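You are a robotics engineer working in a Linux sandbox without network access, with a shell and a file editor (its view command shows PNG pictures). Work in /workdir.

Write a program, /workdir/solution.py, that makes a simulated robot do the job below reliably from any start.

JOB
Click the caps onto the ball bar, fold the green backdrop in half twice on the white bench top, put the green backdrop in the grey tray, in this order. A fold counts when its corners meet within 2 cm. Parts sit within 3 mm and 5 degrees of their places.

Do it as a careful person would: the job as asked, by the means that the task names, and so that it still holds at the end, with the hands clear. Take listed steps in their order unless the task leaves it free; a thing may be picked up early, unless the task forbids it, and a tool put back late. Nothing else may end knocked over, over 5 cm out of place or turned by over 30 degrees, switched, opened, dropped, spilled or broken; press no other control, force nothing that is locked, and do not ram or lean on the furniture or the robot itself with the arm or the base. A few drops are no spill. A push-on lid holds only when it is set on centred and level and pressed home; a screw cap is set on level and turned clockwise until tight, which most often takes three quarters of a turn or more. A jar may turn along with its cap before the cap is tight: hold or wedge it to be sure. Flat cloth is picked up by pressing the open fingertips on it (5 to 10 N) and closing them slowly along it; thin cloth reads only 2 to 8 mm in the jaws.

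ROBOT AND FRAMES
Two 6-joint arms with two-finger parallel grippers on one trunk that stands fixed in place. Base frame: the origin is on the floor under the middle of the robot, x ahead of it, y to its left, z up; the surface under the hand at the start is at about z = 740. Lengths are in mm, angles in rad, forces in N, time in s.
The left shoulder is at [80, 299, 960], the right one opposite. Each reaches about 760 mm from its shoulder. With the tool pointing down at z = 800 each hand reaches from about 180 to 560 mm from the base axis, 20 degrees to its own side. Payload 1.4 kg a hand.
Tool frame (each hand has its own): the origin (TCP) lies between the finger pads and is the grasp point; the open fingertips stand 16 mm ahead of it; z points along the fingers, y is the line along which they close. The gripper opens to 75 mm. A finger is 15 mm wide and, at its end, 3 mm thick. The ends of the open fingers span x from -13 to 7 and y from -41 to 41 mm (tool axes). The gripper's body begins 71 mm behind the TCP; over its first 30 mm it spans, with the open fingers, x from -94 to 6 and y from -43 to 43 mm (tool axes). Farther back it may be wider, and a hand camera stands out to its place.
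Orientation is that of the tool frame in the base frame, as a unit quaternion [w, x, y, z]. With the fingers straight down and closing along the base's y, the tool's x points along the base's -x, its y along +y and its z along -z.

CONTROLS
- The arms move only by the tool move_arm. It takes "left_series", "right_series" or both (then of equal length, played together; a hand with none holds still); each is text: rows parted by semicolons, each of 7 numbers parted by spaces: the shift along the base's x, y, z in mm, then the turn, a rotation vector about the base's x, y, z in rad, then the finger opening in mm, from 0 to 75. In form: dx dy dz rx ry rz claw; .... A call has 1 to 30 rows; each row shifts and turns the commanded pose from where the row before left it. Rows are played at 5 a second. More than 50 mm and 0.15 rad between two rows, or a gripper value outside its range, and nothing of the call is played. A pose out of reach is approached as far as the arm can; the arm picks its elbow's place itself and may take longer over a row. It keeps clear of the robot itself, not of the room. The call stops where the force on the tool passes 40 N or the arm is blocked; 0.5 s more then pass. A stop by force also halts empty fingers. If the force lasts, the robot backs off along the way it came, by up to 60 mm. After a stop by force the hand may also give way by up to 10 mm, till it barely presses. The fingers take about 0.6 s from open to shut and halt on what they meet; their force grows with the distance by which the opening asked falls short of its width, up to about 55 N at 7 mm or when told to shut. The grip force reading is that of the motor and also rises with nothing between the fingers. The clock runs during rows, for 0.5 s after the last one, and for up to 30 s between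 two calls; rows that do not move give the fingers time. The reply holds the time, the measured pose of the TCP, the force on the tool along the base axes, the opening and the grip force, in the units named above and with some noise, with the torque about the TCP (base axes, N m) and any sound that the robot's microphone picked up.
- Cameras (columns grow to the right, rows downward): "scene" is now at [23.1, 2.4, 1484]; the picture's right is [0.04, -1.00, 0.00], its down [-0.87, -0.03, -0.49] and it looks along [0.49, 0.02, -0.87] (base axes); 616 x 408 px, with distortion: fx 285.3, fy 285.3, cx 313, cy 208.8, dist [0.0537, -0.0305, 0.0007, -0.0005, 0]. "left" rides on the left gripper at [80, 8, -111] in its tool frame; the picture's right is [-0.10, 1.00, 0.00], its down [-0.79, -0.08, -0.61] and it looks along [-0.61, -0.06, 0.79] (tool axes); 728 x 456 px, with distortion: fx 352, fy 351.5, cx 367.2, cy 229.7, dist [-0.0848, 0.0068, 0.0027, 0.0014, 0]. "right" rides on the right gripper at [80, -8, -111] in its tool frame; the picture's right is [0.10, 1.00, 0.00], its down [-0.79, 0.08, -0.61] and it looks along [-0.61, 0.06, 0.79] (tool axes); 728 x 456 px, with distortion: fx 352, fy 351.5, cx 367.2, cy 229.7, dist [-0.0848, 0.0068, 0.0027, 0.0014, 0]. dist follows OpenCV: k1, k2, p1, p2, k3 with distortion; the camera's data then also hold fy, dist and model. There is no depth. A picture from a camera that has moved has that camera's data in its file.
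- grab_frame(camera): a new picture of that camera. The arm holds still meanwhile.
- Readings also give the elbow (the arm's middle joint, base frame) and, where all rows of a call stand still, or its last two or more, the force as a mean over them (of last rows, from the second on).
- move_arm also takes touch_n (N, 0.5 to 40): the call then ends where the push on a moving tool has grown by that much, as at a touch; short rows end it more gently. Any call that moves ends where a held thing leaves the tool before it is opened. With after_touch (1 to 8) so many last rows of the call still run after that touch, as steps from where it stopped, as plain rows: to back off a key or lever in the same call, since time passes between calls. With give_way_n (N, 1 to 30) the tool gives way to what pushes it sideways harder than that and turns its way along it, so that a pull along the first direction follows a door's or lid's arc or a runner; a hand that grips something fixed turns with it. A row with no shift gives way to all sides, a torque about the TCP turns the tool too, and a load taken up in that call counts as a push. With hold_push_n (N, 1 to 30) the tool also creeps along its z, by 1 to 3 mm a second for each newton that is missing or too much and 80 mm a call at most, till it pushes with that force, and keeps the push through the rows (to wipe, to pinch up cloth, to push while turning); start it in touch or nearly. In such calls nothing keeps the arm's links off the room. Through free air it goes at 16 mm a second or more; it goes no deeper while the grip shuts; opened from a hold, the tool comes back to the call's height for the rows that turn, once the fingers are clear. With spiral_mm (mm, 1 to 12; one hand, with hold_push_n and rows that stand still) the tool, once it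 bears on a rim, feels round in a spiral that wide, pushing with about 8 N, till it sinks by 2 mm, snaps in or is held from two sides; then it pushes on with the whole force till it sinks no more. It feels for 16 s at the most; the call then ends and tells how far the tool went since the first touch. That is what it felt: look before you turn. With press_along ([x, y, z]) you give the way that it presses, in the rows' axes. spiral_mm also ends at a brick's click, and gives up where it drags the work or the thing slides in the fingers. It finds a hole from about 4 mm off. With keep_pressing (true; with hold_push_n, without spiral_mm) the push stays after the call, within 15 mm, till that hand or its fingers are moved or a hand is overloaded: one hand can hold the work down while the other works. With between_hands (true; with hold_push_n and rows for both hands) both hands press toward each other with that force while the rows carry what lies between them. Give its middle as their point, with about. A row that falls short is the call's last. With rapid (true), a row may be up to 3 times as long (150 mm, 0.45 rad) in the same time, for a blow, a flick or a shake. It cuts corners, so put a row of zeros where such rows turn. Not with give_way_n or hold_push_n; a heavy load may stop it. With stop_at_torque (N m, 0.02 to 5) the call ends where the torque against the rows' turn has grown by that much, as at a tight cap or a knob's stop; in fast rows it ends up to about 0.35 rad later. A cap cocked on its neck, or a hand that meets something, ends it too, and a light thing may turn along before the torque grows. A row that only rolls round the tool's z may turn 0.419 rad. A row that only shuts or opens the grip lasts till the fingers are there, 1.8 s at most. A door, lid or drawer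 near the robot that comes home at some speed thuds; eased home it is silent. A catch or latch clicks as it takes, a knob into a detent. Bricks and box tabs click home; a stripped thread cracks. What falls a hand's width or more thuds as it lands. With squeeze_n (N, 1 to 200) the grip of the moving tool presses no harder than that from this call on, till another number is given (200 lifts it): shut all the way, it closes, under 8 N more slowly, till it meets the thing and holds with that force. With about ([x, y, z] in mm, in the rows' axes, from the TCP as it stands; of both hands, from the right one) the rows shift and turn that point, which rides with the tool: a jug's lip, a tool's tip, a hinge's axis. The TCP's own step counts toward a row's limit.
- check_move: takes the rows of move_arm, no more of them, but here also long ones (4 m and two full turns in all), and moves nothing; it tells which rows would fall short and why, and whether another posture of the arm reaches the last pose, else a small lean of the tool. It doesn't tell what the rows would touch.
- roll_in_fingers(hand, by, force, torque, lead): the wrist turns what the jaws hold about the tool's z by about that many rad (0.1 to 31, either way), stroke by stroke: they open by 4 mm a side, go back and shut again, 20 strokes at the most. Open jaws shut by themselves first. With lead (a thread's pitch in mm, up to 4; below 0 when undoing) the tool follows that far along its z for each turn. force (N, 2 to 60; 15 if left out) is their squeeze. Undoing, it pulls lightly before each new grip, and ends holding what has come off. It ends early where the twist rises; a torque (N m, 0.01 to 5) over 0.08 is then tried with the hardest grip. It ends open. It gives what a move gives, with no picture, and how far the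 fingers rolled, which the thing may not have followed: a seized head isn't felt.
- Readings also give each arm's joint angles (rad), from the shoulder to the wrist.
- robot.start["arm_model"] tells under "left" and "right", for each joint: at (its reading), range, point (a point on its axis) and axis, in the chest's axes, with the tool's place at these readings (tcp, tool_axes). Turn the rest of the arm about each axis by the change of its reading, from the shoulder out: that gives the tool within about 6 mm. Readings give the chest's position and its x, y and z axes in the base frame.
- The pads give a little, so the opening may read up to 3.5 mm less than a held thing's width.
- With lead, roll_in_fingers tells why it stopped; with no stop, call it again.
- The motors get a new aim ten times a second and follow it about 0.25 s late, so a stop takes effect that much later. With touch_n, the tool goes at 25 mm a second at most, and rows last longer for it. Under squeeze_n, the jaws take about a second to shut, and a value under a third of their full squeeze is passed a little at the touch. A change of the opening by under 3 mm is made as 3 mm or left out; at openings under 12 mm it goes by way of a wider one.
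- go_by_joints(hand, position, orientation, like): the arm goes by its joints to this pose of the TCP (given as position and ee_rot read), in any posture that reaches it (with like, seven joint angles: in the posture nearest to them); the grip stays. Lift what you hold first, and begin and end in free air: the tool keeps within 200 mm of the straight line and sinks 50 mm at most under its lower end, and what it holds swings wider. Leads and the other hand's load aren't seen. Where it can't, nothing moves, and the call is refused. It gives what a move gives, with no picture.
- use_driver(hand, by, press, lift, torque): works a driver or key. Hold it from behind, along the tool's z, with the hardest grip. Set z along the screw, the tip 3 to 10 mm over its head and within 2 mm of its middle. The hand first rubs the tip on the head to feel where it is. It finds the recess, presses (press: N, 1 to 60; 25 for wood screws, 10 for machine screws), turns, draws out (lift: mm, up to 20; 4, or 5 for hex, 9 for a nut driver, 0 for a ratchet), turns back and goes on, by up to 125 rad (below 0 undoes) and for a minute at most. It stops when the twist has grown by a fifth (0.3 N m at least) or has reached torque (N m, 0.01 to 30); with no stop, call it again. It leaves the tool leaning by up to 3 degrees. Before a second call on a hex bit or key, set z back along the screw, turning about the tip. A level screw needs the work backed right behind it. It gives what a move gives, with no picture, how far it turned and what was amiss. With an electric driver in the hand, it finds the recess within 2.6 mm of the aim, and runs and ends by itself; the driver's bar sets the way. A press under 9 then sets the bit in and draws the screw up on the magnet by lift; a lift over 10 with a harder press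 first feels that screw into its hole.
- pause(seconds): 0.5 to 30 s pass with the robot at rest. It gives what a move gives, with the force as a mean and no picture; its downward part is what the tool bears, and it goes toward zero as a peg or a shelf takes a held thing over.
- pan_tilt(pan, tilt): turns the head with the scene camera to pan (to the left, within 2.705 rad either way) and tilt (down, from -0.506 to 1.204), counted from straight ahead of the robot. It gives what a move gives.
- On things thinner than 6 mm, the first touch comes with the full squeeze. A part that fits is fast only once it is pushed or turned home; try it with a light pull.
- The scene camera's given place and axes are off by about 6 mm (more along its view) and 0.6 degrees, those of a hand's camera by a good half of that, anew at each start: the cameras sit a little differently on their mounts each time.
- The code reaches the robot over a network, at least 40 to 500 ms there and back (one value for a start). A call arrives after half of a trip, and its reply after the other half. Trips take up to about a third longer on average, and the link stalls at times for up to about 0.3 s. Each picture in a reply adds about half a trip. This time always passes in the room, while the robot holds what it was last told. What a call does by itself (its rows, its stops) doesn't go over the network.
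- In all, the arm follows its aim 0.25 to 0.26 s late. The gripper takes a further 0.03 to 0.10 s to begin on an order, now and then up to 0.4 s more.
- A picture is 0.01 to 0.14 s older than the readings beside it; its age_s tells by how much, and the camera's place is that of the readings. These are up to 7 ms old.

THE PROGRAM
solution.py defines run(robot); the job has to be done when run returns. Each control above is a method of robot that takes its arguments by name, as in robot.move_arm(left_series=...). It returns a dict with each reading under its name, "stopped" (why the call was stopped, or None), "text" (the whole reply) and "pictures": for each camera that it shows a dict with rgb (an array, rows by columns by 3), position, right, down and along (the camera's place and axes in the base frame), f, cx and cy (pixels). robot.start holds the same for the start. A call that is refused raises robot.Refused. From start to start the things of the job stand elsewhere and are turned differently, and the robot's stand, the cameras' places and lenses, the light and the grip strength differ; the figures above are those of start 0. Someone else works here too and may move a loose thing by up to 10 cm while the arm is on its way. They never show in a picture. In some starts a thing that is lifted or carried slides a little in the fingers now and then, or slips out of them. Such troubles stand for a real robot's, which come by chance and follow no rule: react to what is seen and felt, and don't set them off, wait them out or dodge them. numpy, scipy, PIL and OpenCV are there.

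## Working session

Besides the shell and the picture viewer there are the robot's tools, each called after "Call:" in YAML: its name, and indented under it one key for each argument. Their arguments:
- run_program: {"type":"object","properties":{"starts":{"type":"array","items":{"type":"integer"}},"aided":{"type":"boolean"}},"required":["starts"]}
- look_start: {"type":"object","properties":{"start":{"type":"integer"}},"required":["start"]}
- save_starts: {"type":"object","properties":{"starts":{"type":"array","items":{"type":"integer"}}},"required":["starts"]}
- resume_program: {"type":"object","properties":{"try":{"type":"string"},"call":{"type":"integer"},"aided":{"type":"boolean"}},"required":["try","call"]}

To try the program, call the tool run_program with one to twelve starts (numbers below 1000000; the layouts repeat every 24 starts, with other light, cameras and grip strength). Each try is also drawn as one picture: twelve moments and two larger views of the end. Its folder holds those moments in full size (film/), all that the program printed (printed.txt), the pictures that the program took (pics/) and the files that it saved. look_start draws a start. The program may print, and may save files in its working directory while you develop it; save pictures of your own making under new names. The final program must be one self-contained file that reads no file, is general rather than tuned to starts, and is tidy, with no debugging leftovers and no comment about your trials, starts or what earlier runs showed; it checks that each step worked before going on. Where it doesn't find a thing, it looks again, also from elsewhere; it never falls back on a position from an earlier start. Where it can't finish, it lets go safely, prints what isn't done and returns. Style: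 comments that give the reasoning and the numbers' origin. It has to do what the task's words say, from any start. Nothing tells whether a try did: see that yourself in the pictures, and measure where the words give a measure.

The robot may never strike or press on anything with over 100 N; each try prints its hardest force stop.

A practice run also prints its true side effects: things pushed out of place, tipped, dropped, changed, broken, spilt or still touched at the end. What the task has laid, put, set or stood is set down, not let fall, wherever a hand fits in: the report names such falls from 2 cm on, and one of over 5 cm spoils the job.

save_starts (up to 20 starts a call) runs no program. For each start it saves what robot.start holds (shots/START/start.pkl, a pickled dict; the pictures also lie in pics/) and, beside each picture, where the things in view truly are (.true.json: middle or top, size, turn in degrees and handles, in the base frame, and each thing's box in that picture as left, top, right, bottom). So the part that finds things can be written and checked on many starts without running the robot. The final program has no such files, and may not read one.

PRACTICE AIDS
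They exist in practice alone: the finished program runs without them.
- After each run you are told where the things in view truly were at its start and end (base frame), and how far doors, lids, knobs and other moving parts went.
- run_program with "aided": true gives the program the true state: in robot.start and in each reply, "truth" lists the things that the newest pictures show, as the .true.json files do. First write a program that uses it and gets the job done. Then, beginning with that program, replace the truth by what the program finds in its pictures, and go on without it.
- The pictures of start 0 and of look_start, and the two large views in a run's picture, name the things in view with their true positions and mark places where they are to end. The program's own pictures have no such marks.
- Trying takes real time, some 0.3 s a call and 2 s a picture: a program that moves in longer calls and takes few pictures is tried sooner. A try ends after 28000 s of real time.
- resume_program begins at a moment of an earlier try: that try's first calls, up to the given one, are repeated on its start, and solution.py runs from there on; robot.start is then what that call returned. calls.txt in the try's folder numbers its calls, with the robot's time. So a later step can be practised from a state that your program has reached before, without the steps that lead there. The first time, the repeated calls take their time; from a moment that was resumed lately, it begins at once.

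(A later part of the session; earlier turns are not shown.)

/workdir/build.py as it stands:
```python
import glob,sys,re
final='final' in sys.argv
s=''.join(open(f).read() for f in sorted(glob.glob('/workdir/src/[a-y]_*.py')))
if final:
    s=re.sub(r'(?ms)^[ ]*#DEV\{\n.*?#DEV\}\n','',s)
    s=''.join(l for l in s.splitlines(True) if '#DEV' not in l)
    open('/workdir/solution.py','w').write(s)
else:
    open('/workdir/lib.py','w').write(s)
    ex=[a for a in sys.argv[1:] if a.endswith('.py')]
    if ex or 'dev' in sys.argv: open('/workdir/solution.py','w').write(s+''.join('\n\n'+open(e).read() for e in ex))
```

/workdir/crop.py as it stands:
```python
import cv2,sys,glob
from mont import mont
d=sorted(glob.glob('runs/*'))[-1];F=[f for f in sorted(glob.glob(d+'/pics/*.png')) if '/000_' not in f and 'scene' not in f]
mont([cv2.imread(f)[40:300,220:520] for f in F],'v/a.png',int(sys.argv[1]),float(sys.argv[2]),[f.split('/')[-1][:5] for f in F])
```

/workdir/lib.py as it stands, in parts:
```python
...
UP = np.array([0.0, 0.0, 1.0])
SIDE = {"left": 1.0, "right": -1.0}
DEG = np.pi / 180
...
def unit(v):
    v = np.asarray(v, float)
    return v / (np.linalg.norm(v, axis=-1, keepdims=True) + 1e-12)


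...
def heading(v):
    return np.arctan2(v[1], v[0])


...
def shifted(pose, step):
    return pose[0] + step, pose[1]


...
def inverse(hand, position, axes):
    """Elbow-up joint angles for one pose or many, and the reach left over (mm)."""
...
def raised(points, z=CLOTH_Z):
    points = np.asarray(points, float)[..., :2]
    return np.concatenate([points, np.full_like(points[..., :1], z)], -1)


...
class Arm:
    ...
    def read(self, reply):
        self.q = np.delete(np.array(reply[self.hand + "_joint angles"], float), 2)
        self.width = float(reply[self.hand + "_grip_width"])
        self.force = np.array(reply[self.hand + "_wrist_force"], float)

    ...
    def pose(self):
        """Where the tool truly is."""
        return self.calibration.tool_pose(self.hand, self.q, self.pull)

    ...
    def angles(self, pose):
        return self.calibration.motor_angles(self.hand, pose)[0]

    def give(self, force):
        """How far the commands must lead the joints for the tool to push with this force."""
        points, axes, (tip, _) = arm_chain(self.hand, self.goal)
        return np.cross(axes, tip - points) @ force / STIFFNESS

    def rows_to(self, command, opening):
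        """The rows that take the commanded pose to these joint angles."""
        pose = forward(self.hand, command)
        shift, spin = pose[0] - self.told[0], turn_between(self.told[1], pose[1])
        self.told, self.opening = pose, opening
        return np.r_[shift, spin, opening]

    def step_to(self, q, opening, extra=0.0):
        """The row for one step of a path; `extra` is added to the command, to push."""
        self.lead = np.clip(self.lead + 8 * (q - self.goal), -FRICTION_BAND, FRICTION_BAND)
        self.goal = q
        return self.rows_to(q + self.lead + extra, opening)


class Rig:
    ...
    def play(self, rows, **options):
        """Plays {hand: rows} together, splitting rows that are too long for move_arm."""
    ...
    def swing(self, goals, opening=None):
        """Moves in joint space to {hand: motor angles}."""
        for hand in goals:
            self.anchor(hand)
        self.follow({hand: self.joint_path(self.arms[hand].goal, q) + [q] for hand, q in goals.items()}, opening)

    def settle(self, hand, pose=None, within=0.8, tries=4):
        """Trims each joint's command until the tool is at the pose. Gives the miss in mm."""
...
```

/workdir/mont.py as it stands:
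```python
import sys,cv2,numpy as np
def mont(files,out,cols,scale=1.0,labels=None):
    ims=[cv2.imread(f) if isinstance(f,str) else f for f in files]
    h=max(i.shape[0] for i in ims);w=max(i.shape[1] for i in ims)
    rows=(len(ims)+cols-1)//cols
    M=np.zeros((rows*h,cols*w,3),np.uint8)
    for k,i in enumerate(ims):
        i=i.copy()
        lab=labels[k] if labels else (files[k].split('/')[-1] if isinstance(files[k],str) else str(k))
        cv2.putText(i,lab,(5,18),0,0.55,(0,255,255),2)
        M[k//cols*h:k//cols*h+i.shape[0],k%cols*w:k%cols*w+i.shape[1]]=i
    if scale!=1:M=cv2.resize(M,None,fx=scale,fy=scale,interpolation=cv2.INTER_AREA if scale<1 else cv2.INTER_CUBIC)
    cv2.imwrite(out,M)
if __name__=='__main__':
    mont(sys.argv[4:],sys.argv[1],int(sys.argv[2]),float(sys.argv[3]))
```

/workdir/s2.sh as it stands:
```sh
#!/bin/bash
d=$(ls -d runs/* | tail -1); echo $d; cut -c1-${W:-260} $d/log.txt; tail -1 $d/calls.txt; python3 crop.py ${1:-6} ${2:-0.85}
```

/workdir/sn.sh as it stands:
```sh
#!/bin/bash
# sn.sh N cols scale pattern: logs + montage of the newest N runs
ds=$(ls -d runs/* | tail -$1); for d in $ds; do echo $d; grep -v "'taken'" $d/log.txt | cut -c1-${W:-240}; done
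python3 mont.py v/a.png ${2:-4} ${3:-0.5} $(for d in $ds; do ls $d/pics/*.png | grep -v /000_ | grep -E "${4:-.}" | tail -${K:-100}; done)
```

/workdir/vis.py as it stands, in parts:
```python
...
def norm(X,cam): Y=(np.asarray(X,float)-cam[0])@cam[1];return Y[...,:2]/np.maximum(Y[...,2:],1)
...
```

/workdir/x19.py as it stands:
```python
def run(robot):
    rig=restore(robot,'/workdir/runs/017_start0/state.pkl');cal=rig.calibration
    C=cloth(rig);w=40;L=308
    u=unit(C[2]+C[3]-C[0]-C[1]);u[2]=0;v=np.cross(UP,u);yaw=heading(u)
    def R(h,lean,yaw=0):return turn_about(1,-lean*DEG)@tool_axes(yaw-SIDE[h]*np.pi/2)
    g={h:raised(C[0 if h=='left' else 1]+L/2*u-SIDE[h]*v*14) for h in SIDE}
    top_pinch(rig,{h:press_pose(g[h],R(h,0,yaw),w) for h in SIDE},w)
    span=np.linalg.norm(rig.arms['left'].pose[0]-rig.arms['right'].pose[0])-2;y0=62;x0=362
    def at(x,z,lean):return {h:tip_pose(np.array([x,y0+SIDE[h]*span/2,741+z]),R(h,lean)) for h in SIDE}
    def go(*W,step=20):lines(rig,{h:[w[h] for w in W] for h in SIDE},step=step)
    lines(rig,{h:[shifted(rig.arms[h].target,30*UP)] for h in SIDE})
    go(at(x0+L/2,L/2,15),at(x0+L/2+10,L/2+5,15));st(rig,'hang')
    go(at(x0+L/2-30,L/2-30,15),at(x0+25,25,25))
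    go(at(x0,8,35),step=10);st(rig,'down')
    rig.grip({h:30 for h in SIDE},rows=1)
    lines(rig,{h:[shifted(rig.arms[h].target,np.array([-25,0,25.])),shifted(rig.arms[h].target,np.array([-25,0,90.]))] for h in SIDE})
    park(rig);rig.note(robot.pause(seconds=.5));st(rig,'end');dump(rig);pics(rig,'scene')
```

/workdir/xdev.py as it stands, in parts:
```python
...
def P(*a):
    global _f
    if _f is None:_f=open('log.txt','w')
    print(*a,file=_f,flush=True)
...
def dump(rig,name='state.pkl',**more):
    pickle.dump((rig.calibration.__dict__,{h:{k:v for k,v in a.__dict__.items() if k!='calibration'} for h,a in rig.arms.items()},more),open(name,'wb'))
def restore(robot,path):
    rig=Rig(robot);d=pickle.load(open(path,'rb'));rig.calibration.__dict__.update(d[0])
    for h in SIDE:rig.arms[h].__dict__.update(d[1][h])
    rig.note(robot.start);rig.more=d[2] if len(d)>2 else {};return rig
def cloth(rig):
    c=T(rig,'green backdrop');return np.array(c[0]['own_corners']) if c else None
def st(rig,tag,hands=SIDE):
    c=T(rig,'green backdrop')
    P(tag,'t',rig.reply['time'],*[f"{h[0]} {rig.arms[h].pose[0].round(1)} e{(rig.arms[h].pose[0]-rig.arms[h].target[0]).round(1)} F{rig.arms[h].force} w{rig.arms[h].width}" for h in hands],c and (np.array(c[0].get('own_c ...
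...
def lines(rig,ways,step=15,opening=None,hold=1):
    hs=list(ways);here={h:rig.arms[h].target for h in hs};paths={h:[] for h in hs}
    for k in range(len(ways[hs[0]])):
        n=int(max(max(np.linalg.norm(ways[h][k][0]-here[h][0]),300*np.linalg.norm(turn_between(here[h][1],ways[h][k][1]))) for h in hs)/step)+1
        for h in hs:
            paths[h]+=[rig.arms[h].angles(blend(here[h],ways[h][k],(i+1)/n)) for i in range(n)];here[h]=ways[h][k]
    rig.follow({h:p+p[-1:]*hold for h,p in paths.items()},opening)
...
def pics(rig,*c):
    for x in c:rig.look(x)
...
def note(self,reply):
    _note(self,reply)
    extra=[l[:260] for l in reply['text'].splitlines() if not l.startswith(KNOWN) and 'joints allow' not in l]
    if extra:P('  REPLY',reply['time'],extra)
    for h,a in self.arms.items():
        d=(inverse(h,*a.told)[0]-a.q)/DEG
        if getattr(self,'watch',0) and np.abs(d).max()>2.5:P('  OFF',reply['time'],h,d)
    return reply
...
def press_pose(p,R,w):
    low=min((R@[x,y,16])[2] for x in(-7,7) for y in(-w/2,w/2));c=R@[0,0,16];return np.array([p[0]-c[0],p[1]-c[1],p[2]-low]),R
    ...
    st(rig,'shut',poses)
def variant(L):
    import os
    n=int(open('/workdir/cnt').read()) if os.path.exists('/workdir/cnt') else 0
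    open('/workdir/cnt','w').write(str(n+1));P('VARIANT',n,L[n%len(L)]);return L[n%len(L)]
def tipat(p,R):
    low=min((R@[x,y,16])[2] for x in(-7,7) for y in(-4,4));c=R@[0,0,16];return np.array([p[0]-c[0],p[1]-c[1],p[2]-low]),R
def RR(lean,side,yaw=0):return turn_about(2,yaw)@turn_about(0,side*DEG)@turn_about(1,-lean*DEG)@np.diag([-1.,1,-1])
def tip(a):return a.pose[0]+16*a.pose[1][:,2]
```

View /workdir/v/a.png

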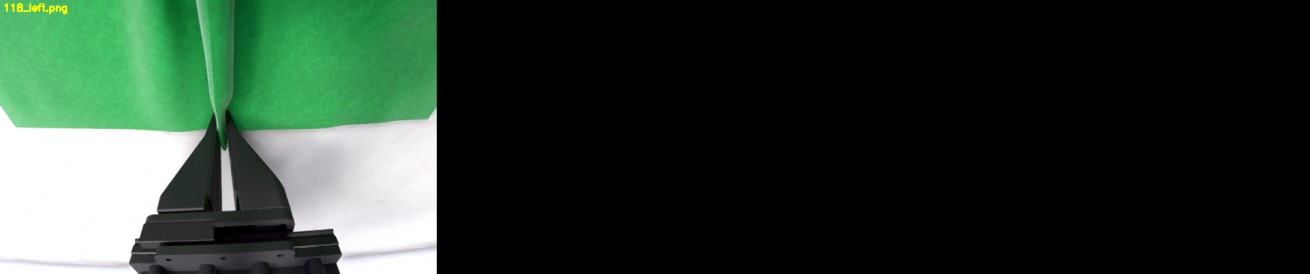

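```bash
cd /workdir && cat > x21.py <<'E'
def run(robot):
    w,F,m=variant([(70,15,14)]);nl=45
    rig=restore(robot,'/workdir/runs/039_start0/state.pkl');cal=rig.calibration
    C=cloth(rig);r=rig.arms['right'];l=rig.arms['left'];v=unit(C[0]+C[3]-C[1]-C[2]);v[2]=0;u=np.cross(v,UP);yaw=heading(u)
    gf=raised(C.mean(0)-(m-3)*u,742);gn=raised(C.mean(0)-134*u,742)
    poses={'left':press_pose(gf,RR(5,0,yaw),w),'right':press_pose(gn,RR(nl,0,yaw),w)}
    rig.swing({h:rig.arms[h].angles(shifted(p,np.array([0,100*SIDE[h],50]))) for h,p in poses.items()},opening=w)
    lines(rig,{h:[shifted(p,np.array([0,0,40])),shifted(p,16*UP),shifted(p,12*UP),shifted(p,9*UP)] for h,p in poses.items()},step=25)
    for h in poses:rig.settle(h,shifted(poses[h],9*UP),within=1.2,tries=3)
    rows={}
    for h in poses:
        a=rig.arms[h];rows[h]=[a.step_to(a.angles(shifted(poses[h],z*UP)),w) for z in(6,3,0)];e=a.give(-F*UP)
        rows[h]+=[a.step_to(a.goal,w,e*t) for t in(.5,1,1)]
    rig.play(rows);C0=cloth(rig);cmd={h:inverse(h,*rig.arms[h].told)[0] for h in SIDE}
    def log(t):
        D=cloth(rig)-C0;P(t,*[f"{h[0]} d{(tip(a)-poses[h][0]-16*poses[h][1][:,2]).round(1)} tilt{np.arcsin(a.pose[1][2,1])/DEG:.1f} F{a.force[2]:.0f} w{a.width} g{rig.reply[h+'_finger_force']}" for h,a in rig.arms.items()],'dy',D[:,1],'dx',D[:,0])
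    log('press');dump(rig,'pressed.pkl')
    for x in list(range(w-8,13,-8))+[0]:
        try:rig.play({h:[np.r_[np.zeros(6),x]] for h in SIDE})
        except Stopped:
            rig.play({h:[rig.arms[h].rows_to(cmd[h],x)] for h in SIDE})
        log(x)
        if x<40:pics(rig,'left')
    for a in rig.arms.values():a.opening=0
    gf=tip(l);gn=tip(r);L=193-w/2+4
    def at(y,z,ls,rs,ll=5,rl=nl):return {'left':tipat(np.array([gf[0],y,741+z]),RR(ll,ls)),'right':tipat(np.array([gn[0]+1,y,741+z]),RR(rl,rs))}
    def go(*W,step=15):lines(rig,{h:[w[h] for w in W] for h in SIDE},step=step)
    def ln(t):rig.note(robot.pause(seconds=1));C=cloth(rig);P(t,np.linalg.norm(C-tip(l),axis=1).round(),np.linalg.norm(C-tip(r),axis=1).round(),C[:,2].min())
    y=gf[1]
    go(at(y,8,0,0));log('8');pics(rig,'left');go(at(y,40,0,0));log('40');pics(rig,'left')
    go(at(y,L+25,-30,15),step=12);ln('hang');pics(rig,'left')
E
rm -f cnt; python3 build.py xdev.py x21.py
```

```text
(no output)
```

Call:
resume_program:
  try: "039_start0"
  call: 77
  aided: true

```text
start 0: the program ran to its end; ended at 170 s after 29 calls; force stops 0; side effects: bd cloth is still touched; picture: runs/046_start0/film.png
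truly, at the start (base frame, mm): sphere cap middle [653.0, 451.0, 759.0], turned -31.0 degrees; sphere cap middle [361.0, 394.0, 759.0], turned 169.0 degrees; sphere cap middle [281.0, 362.0, 759.0], turned -144.0 degrees; sphere cap middle [476.0, 379.0, 759.0], turned 149.0 degrees; green backdrop middle [440.0, 44.0, 741.0], its own corners [[278.0, 225.0, 741.0], [296.0, -154.0, 741.0], [604.0, -137.0, 741.0], [582.0, 241.0, 742.0]], 98% lying open; white bench top top [498.0, -295.0, 740.0], turned -90.0 degrees; tray top [412.0, -342.0, 744.0], turned -90.0 degrees; ball bar middle [383.0, 290.0, 771.0], turned -90.0 degrees; grey tray middle [412.0, -342.0, 752.0], turned -90.0 degrees
truly, at the end (base frame, mm): sphere cap middle [653.0, 451.0, 759.0], turned -31.0 degrees; sphere cap middle [361.0, 394.0, 759.0], turned 169.0 degrees; sphere cap middle [281.0, 362.0, 759.0], turned -144.0 degrees; sphere cap middle [476.0, 379.0, 759.0], turned 149.0 degrees; green backdrop middle [423.0, 69.0, 846.0], its own corners [[492.0, 68.0, 752.0], [476.0, 48.0, 741.0], [501.0, 50.0, 759.0], [491.0, 73.0, 756.0]], 5% lying open; white bench top top [498.0, -295.0, 740.0], turned -90.0 degrees; tray top [412.0, -342.0, 744.0], turned -90.0 degrees; ball bar middle [383.0, 290.0, 771.0], turned -90.0 degrees
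```

```bash
cd /workdir && ./s2.sh 4 1.2
```

```text
runs/046_start0
VARIANT 0 (70, 15, 14)
  REPLY 132.6 ['taken']
press l d[-4.8  1.9 -1.5] tilt-0.1 F19 w69.7 g0.1 r d[-4.4 -1.4  0.4] tilt-0.9 F20 w69.7 g0.0 dy [0. 0. 0. 0.] dx [0. 0. 0. 0.]
62 l d[-4.8  0.6 -1.8] tilt-0.5 F19 w62.6 g0.2 r d[-2.8 -1.3  0.7] tilt-0.9 F20 w59.8 g1.8 dy [-7.  3.  4. -7.] dx [ 5. -1. -2.  4.]
54 l d[-4.8  0.6 -1.8] tilt-0.5 F19 w53.0 g2.6 r d[-2.5 -1.6  0.9] tilt-0.9 F20 w52.4 g1.9 dy [-10.   5.   6. -10.] dx [ 4. -4. -5.  3.]
46 l d[-5.1  0.2 -1.8] tilt-0.5 F18 w46.2 g1.5 r d[-2.2 -1.5  0.4] tilt-0.9 F19 w45.9 g1.7 dy [-14.  10.  10. -14.] dx [ 5. -3. -4.  4.]
38 l d[-5.1  0.2 -1.8] tilt-0.5 F19 w36.7 g1.5 r d[-1.5 -1.1  0.9] tilt-0.9 F19 w36.7 g1.5 dy [-20.  14.  15. -19.] dx [ 7. -1. -2.  6.]
30 l d[-4.7  0.  -0.9] tilt-0.6 F18 w29.6 g0.0 r d[-1.2 -1.1  0.4] tilt-0.9 F19 w29.6 g0.1 dy [-24.  19.  20. -24.] dx [ 7. -2. -3.  6.]
22 l d[-5.1  0.3 -0.9] tilt-0.5 F18 w20.7 g5.6 r d[-0.9 -1.4  0.5] tilt-0.9 F18 w22.4 g2.5 dy [-27.  20.  21. -27.] dx [ 5. -5. -5.  4.]
14 l d[-5.1  0.3 -0.9] tilt-0.5 F19 w15.3 g8.9 r d[-0.7 -0.9  0.7] tilt-0.8 F19 w13.6 g3.3 dy [-27.  21.  23. -27.] dx [ 1. -8. -7.  0.]
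0 l d[-5.1  2.6 -1.2] tilt0.2 F19 w3.7 g55.3 r d[-0.3  0.4  1.1] tilt-0.5 F18 w4.1 g14.1 dy [-28.  21.  23. -28.] dx [ 1. -8. -7.  1.]
8 l d[-7.4  3.3  2.6] tilt-0.3 F-1 w3.7 g54.3 r d[0.8 2.2 8.3] tilt-1.0 F2 w4.1 g13.6 dy [-28.  21.  23. -28.] dx [ 1. -8. -7.  1.]
40 l d[-8.   3.6 30.5] tilt0.0 F-4 w3.7 g55.4 r d[ 1.   3.3 32.9] tilt-1.2 F-4 w4.1 g13.0 dy [-35.  26.  29. -35.] dx [  4. -11. -10.   3.]
hang [170. 181. 164. 166.] [216. 217. 216. 212.] 741.0
106 169.8 s grab_frame
```

View /workdir/v/a.png

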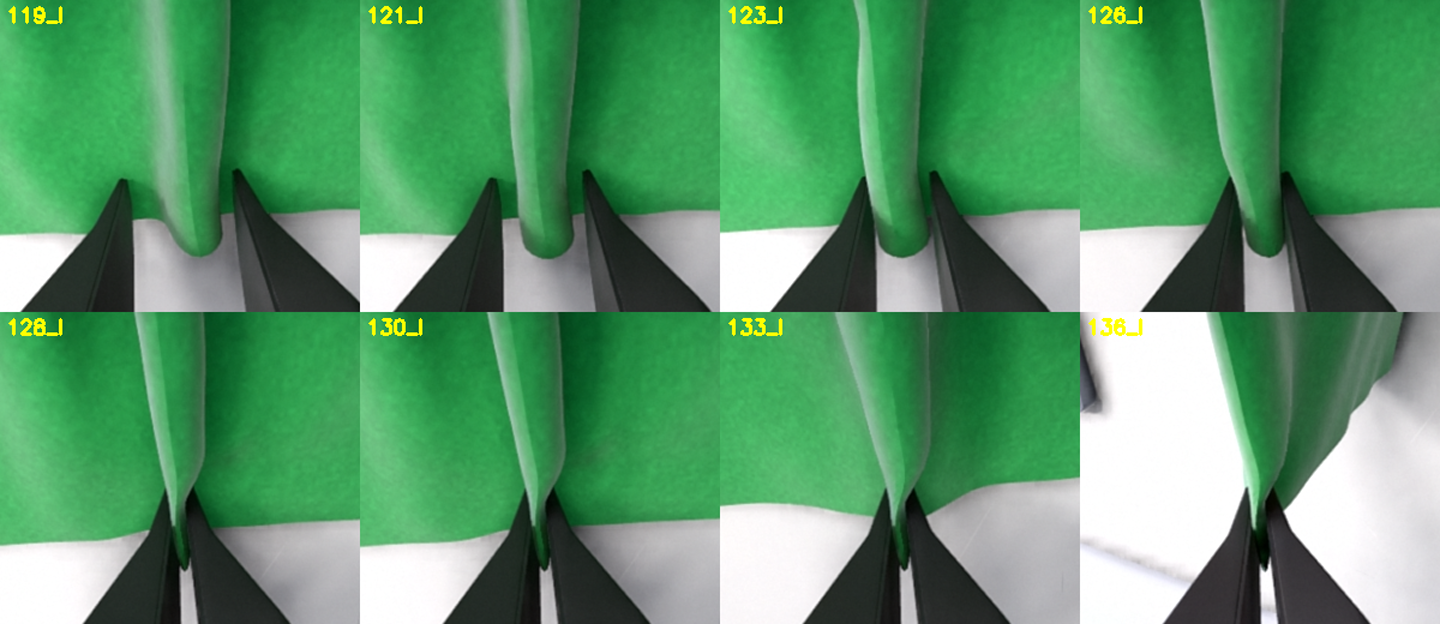

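```bash
cd /workdir
python3 - <<'E'
s=open('/workdir/xdev.py').read()
i=s.index("    for h in poses:\n        a=rig.arms[h];e=a.give(-F*UP)\n        rows[h]=[a.rows_to(a.goal+a.lead+e*(1+.01*(-1)**i),x) for i,x in enumerate(np.linspace(w,27");j=s.index("def variant")
s=s[:i]+'''    cmd={h:inverse(h,*rig.arms[h].told)[0] for h in poses}
    for x in list(np.linspace(w,15,int(round((w-15)/8))+1)[1:])+[0]:
        try:rig.play({h:[np.r_[np.zeros(6),x]] for h in poses})
        except Stopped:rig.play({h:[rig.arms[h].rows_to(cmd[h],x)] for h in poses})
    for h in poses:rig.arms[h].opening=0
    st(rig,'shut',poses);P([rig.reply[h+'_finger_force'] for h in poses])
'''+s[j:]
open('/workdir/xdev.py','w').write(s)
s=open('/workdir/x19.py').read()
s=s.replace("+L/2*u-SIDE","+(L/2+9)*u-SIDE").replace("x0=362","x0=358").replace("go(at(x0+L/2,L/2,15),at(x0+L/2+10,L/2+5,15));st(rig,'hang')","go(at(x0+L/2,L/2,15),at(x0+L/2+10,L/2+12,15));st(rig,'hang')")
open('/workdir/x19.py','w').write(s)
E
python3 build.py xdev.py x19.py
```

```text
(no output)
```

Call:
resume_program:
  try: "017_start0"
  call: 55
  aided: true

```text
start 0: the program ran to its end; ended at 138 s after 22 calls; force stops 0; side effects: none; picture: runs/047_start0/film.png
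truly, at the start (base frame, mm): sphere cap middle [653.0, 451.0, 759.0], turned -31.0 degrees; sphere cap middle [361.0, 394.0, 759.0], turned 169.0 degrees; sphere cap middle [281.0, 362.0, 759.0], turned -144.0 degrees; sphere cap middle [476.0, 379.0, 759.0], turned 149.0 degrees; green backdrop middle [440.0, 44.0, 741.0], its own corners [[278.0, 225.0, 741.0], [296.0, -154.0, 741.0], [604.0, -137.0, 741.0], [582.0, 241.0, 742.0]], 98% lying open; white bench top top [498.0, -295.0, 740.0], turned -90.0 degrees; tray top [412.0, -342.0, 744.0], turned -90.0 degrees; ball bar middle [383.0, 290.0, 771.0], turned -90.0 degrees; grey tray middle [412.0, -342.0, 752.0], turned -90.0 degrees
truly, at the end (base frame, mm): sphere cap middle [653.0, 451.0, 759.0], turned -31.0 degrees; sphere cap middle [361.0, 394.0, 759.0], turned 169.0 degrees; sphere cap middle [281.0, 362.0, 759.0], turned -144.0 degrees; sphere cap middle [476.0, 379.0, 759.0], turned 149.0 degrees; green backdrop middle [421.0, 64.0, 742.0], its own corners [[453.0, 257.0, 741.0], [459.0, -130.0, 741.0], [486.0, -129.0, 743.0], [479.0, 255.0, 746.0]], 47% lying open; white bench top top [498.0, -295.0, 740.0], turned -90.0 degrees; tray top [412.0, -342.0, 744.0], turned -90.0 degrees; hexagon post middle [351.0, -546.0, 776.0], turned -90.0 degrees; hexagon post middle [409.0, -546.0, 776.0], turned -90.0 degrees; hexagon post middle [351.0, -604.0, 776.0], turned -90.0 degrees; hexagon post middle [467.0, -546.0, 776.0], turned -90.0 degrees; grey tray middle [412.0, -342.0, 752.0], turned -90.0 degrees; ball bar middle [383.0, 290.0, 771.0], turned -90.0 degrees; hexagon post middle [409.0, -604.0, 776.0], turned -90.0 degrees; post holder middle [438.0, -575.0, 747.0], turned -90.0 degrees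; hexagon post middle [467.0, -604.0, 776.0], turned -90.0 degrees
```

```bash
cd /workdir && ./sn.sh 1 3 0.5; tail -1 $(ls -d runs/* | tail -1)/calls.txt
```

```text
runs/047_start0
press t 105.9 l [436.  219.1 756. ] e[-5.   0.5 -2. ] F[ 1.9 -1.4 14.3] w39.8 r [ 456.5 -132.9  759.9] e[-2.4 -0.3  1.6] F[ 2.1  0.6 15.8] w40.1 ([[278, 225, 741], [296, -154, 741], [604, -137, 741], [582, 241, 742]], 752.0, 0.98)
shut t 119.4 l [441.6 220.4 755.4] e[ 0.6  1.8 -2.6] F[ 1.2 -1.4 15.2] w2.0 r [ 455.7 -131.   760. ] e[-3.1  1.5  1.8] F[-1.2 -0.5 16.2] w5.1 ([[295, 231, 741], [313, -158, 741], [588, -143, 741], [569, 242, 742]], 762.0, 0.92)
[55.0, 7.6]
hang t 123.6 l [518.5 234.1 925.1] e[ 0.2 -1.1  0.6] F[-7.4  1.5 -2.4] w2.0 r [ 518.6 -107.3  925.8] e[1.2 3.6 2.3] F[-9.3 -4.2 -3.1] w2.0 ([[534, 257, 755], [542, -126, 756], [548, -127, 785], [533, 249, 784]], 920.0, 0.18)
down t 128.7 l [341.8 241.1 757.5] e[-7.   3.8 -5. ] F[1.2 0.9 4.7] w2.0 r [ 344.6 -117.4  759.5] e[-5.  -4.1 -3.2] F[1.  0.  3.6] w2.0 ([[453, 257, 741], [459, -130, 741], [485, -129, 743], [479, 255, 746]], 754.0, 0.47)
end t 138.1 l [330.4 439.9 999.4] e[-0.2 -0.1 -2. ] F[-4.9 -3.8 -4.5] w29.9 r [ 331.1 -439.2  997.9] e[ 0.4  0.4 -1.2] F[ 1.6  0.9 -4.3] w29.9 ([[453, 257, 741], [459, -130, 741], [486, -129, 743], [479, 255, 746]], 746.0, 0.47)
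77 138.1 s grab_frame
```

```bash
cd /workdir; ls; wc -l src/*.py xdev.py x19.py x20.py
```

```text
__pycache__
build.py
cams.pkl
cnt
crop.py
dev.py
fing.pkl
fitcam.py
fiterr.py
fiterr0.py
fiterr2.py
fitfing.py
fitgeo.py
k0.py
kin.py
lib.py
mont.py
pics
plan.py
runs
s2.sh
shots
show.sh
sn.sh
solution.py
src
start0
t1.py
t10.py
t11.py
t12.py
t2.py
t3.py
t4.py
t5.py
t6.py
t7.py
t8.py
t9.py
tab.py
v
vis.py
x1.py
x10.py
x11.py
x12.py
x13.py
x14.py
x15.py
x16.py
x17.py
x18.py
x19.py
x2.py
x20.py
x21.py
x3.py
x4.py
x5.py
x6.py
x7.py
x8.py
x9.py
xdev.py
  141 src/a_base.py
  499 src/b_vision.py
  192 src/c_motion.py
  183 xdev.py
   17 x19.py
   21 x20.py
 1053 total
```

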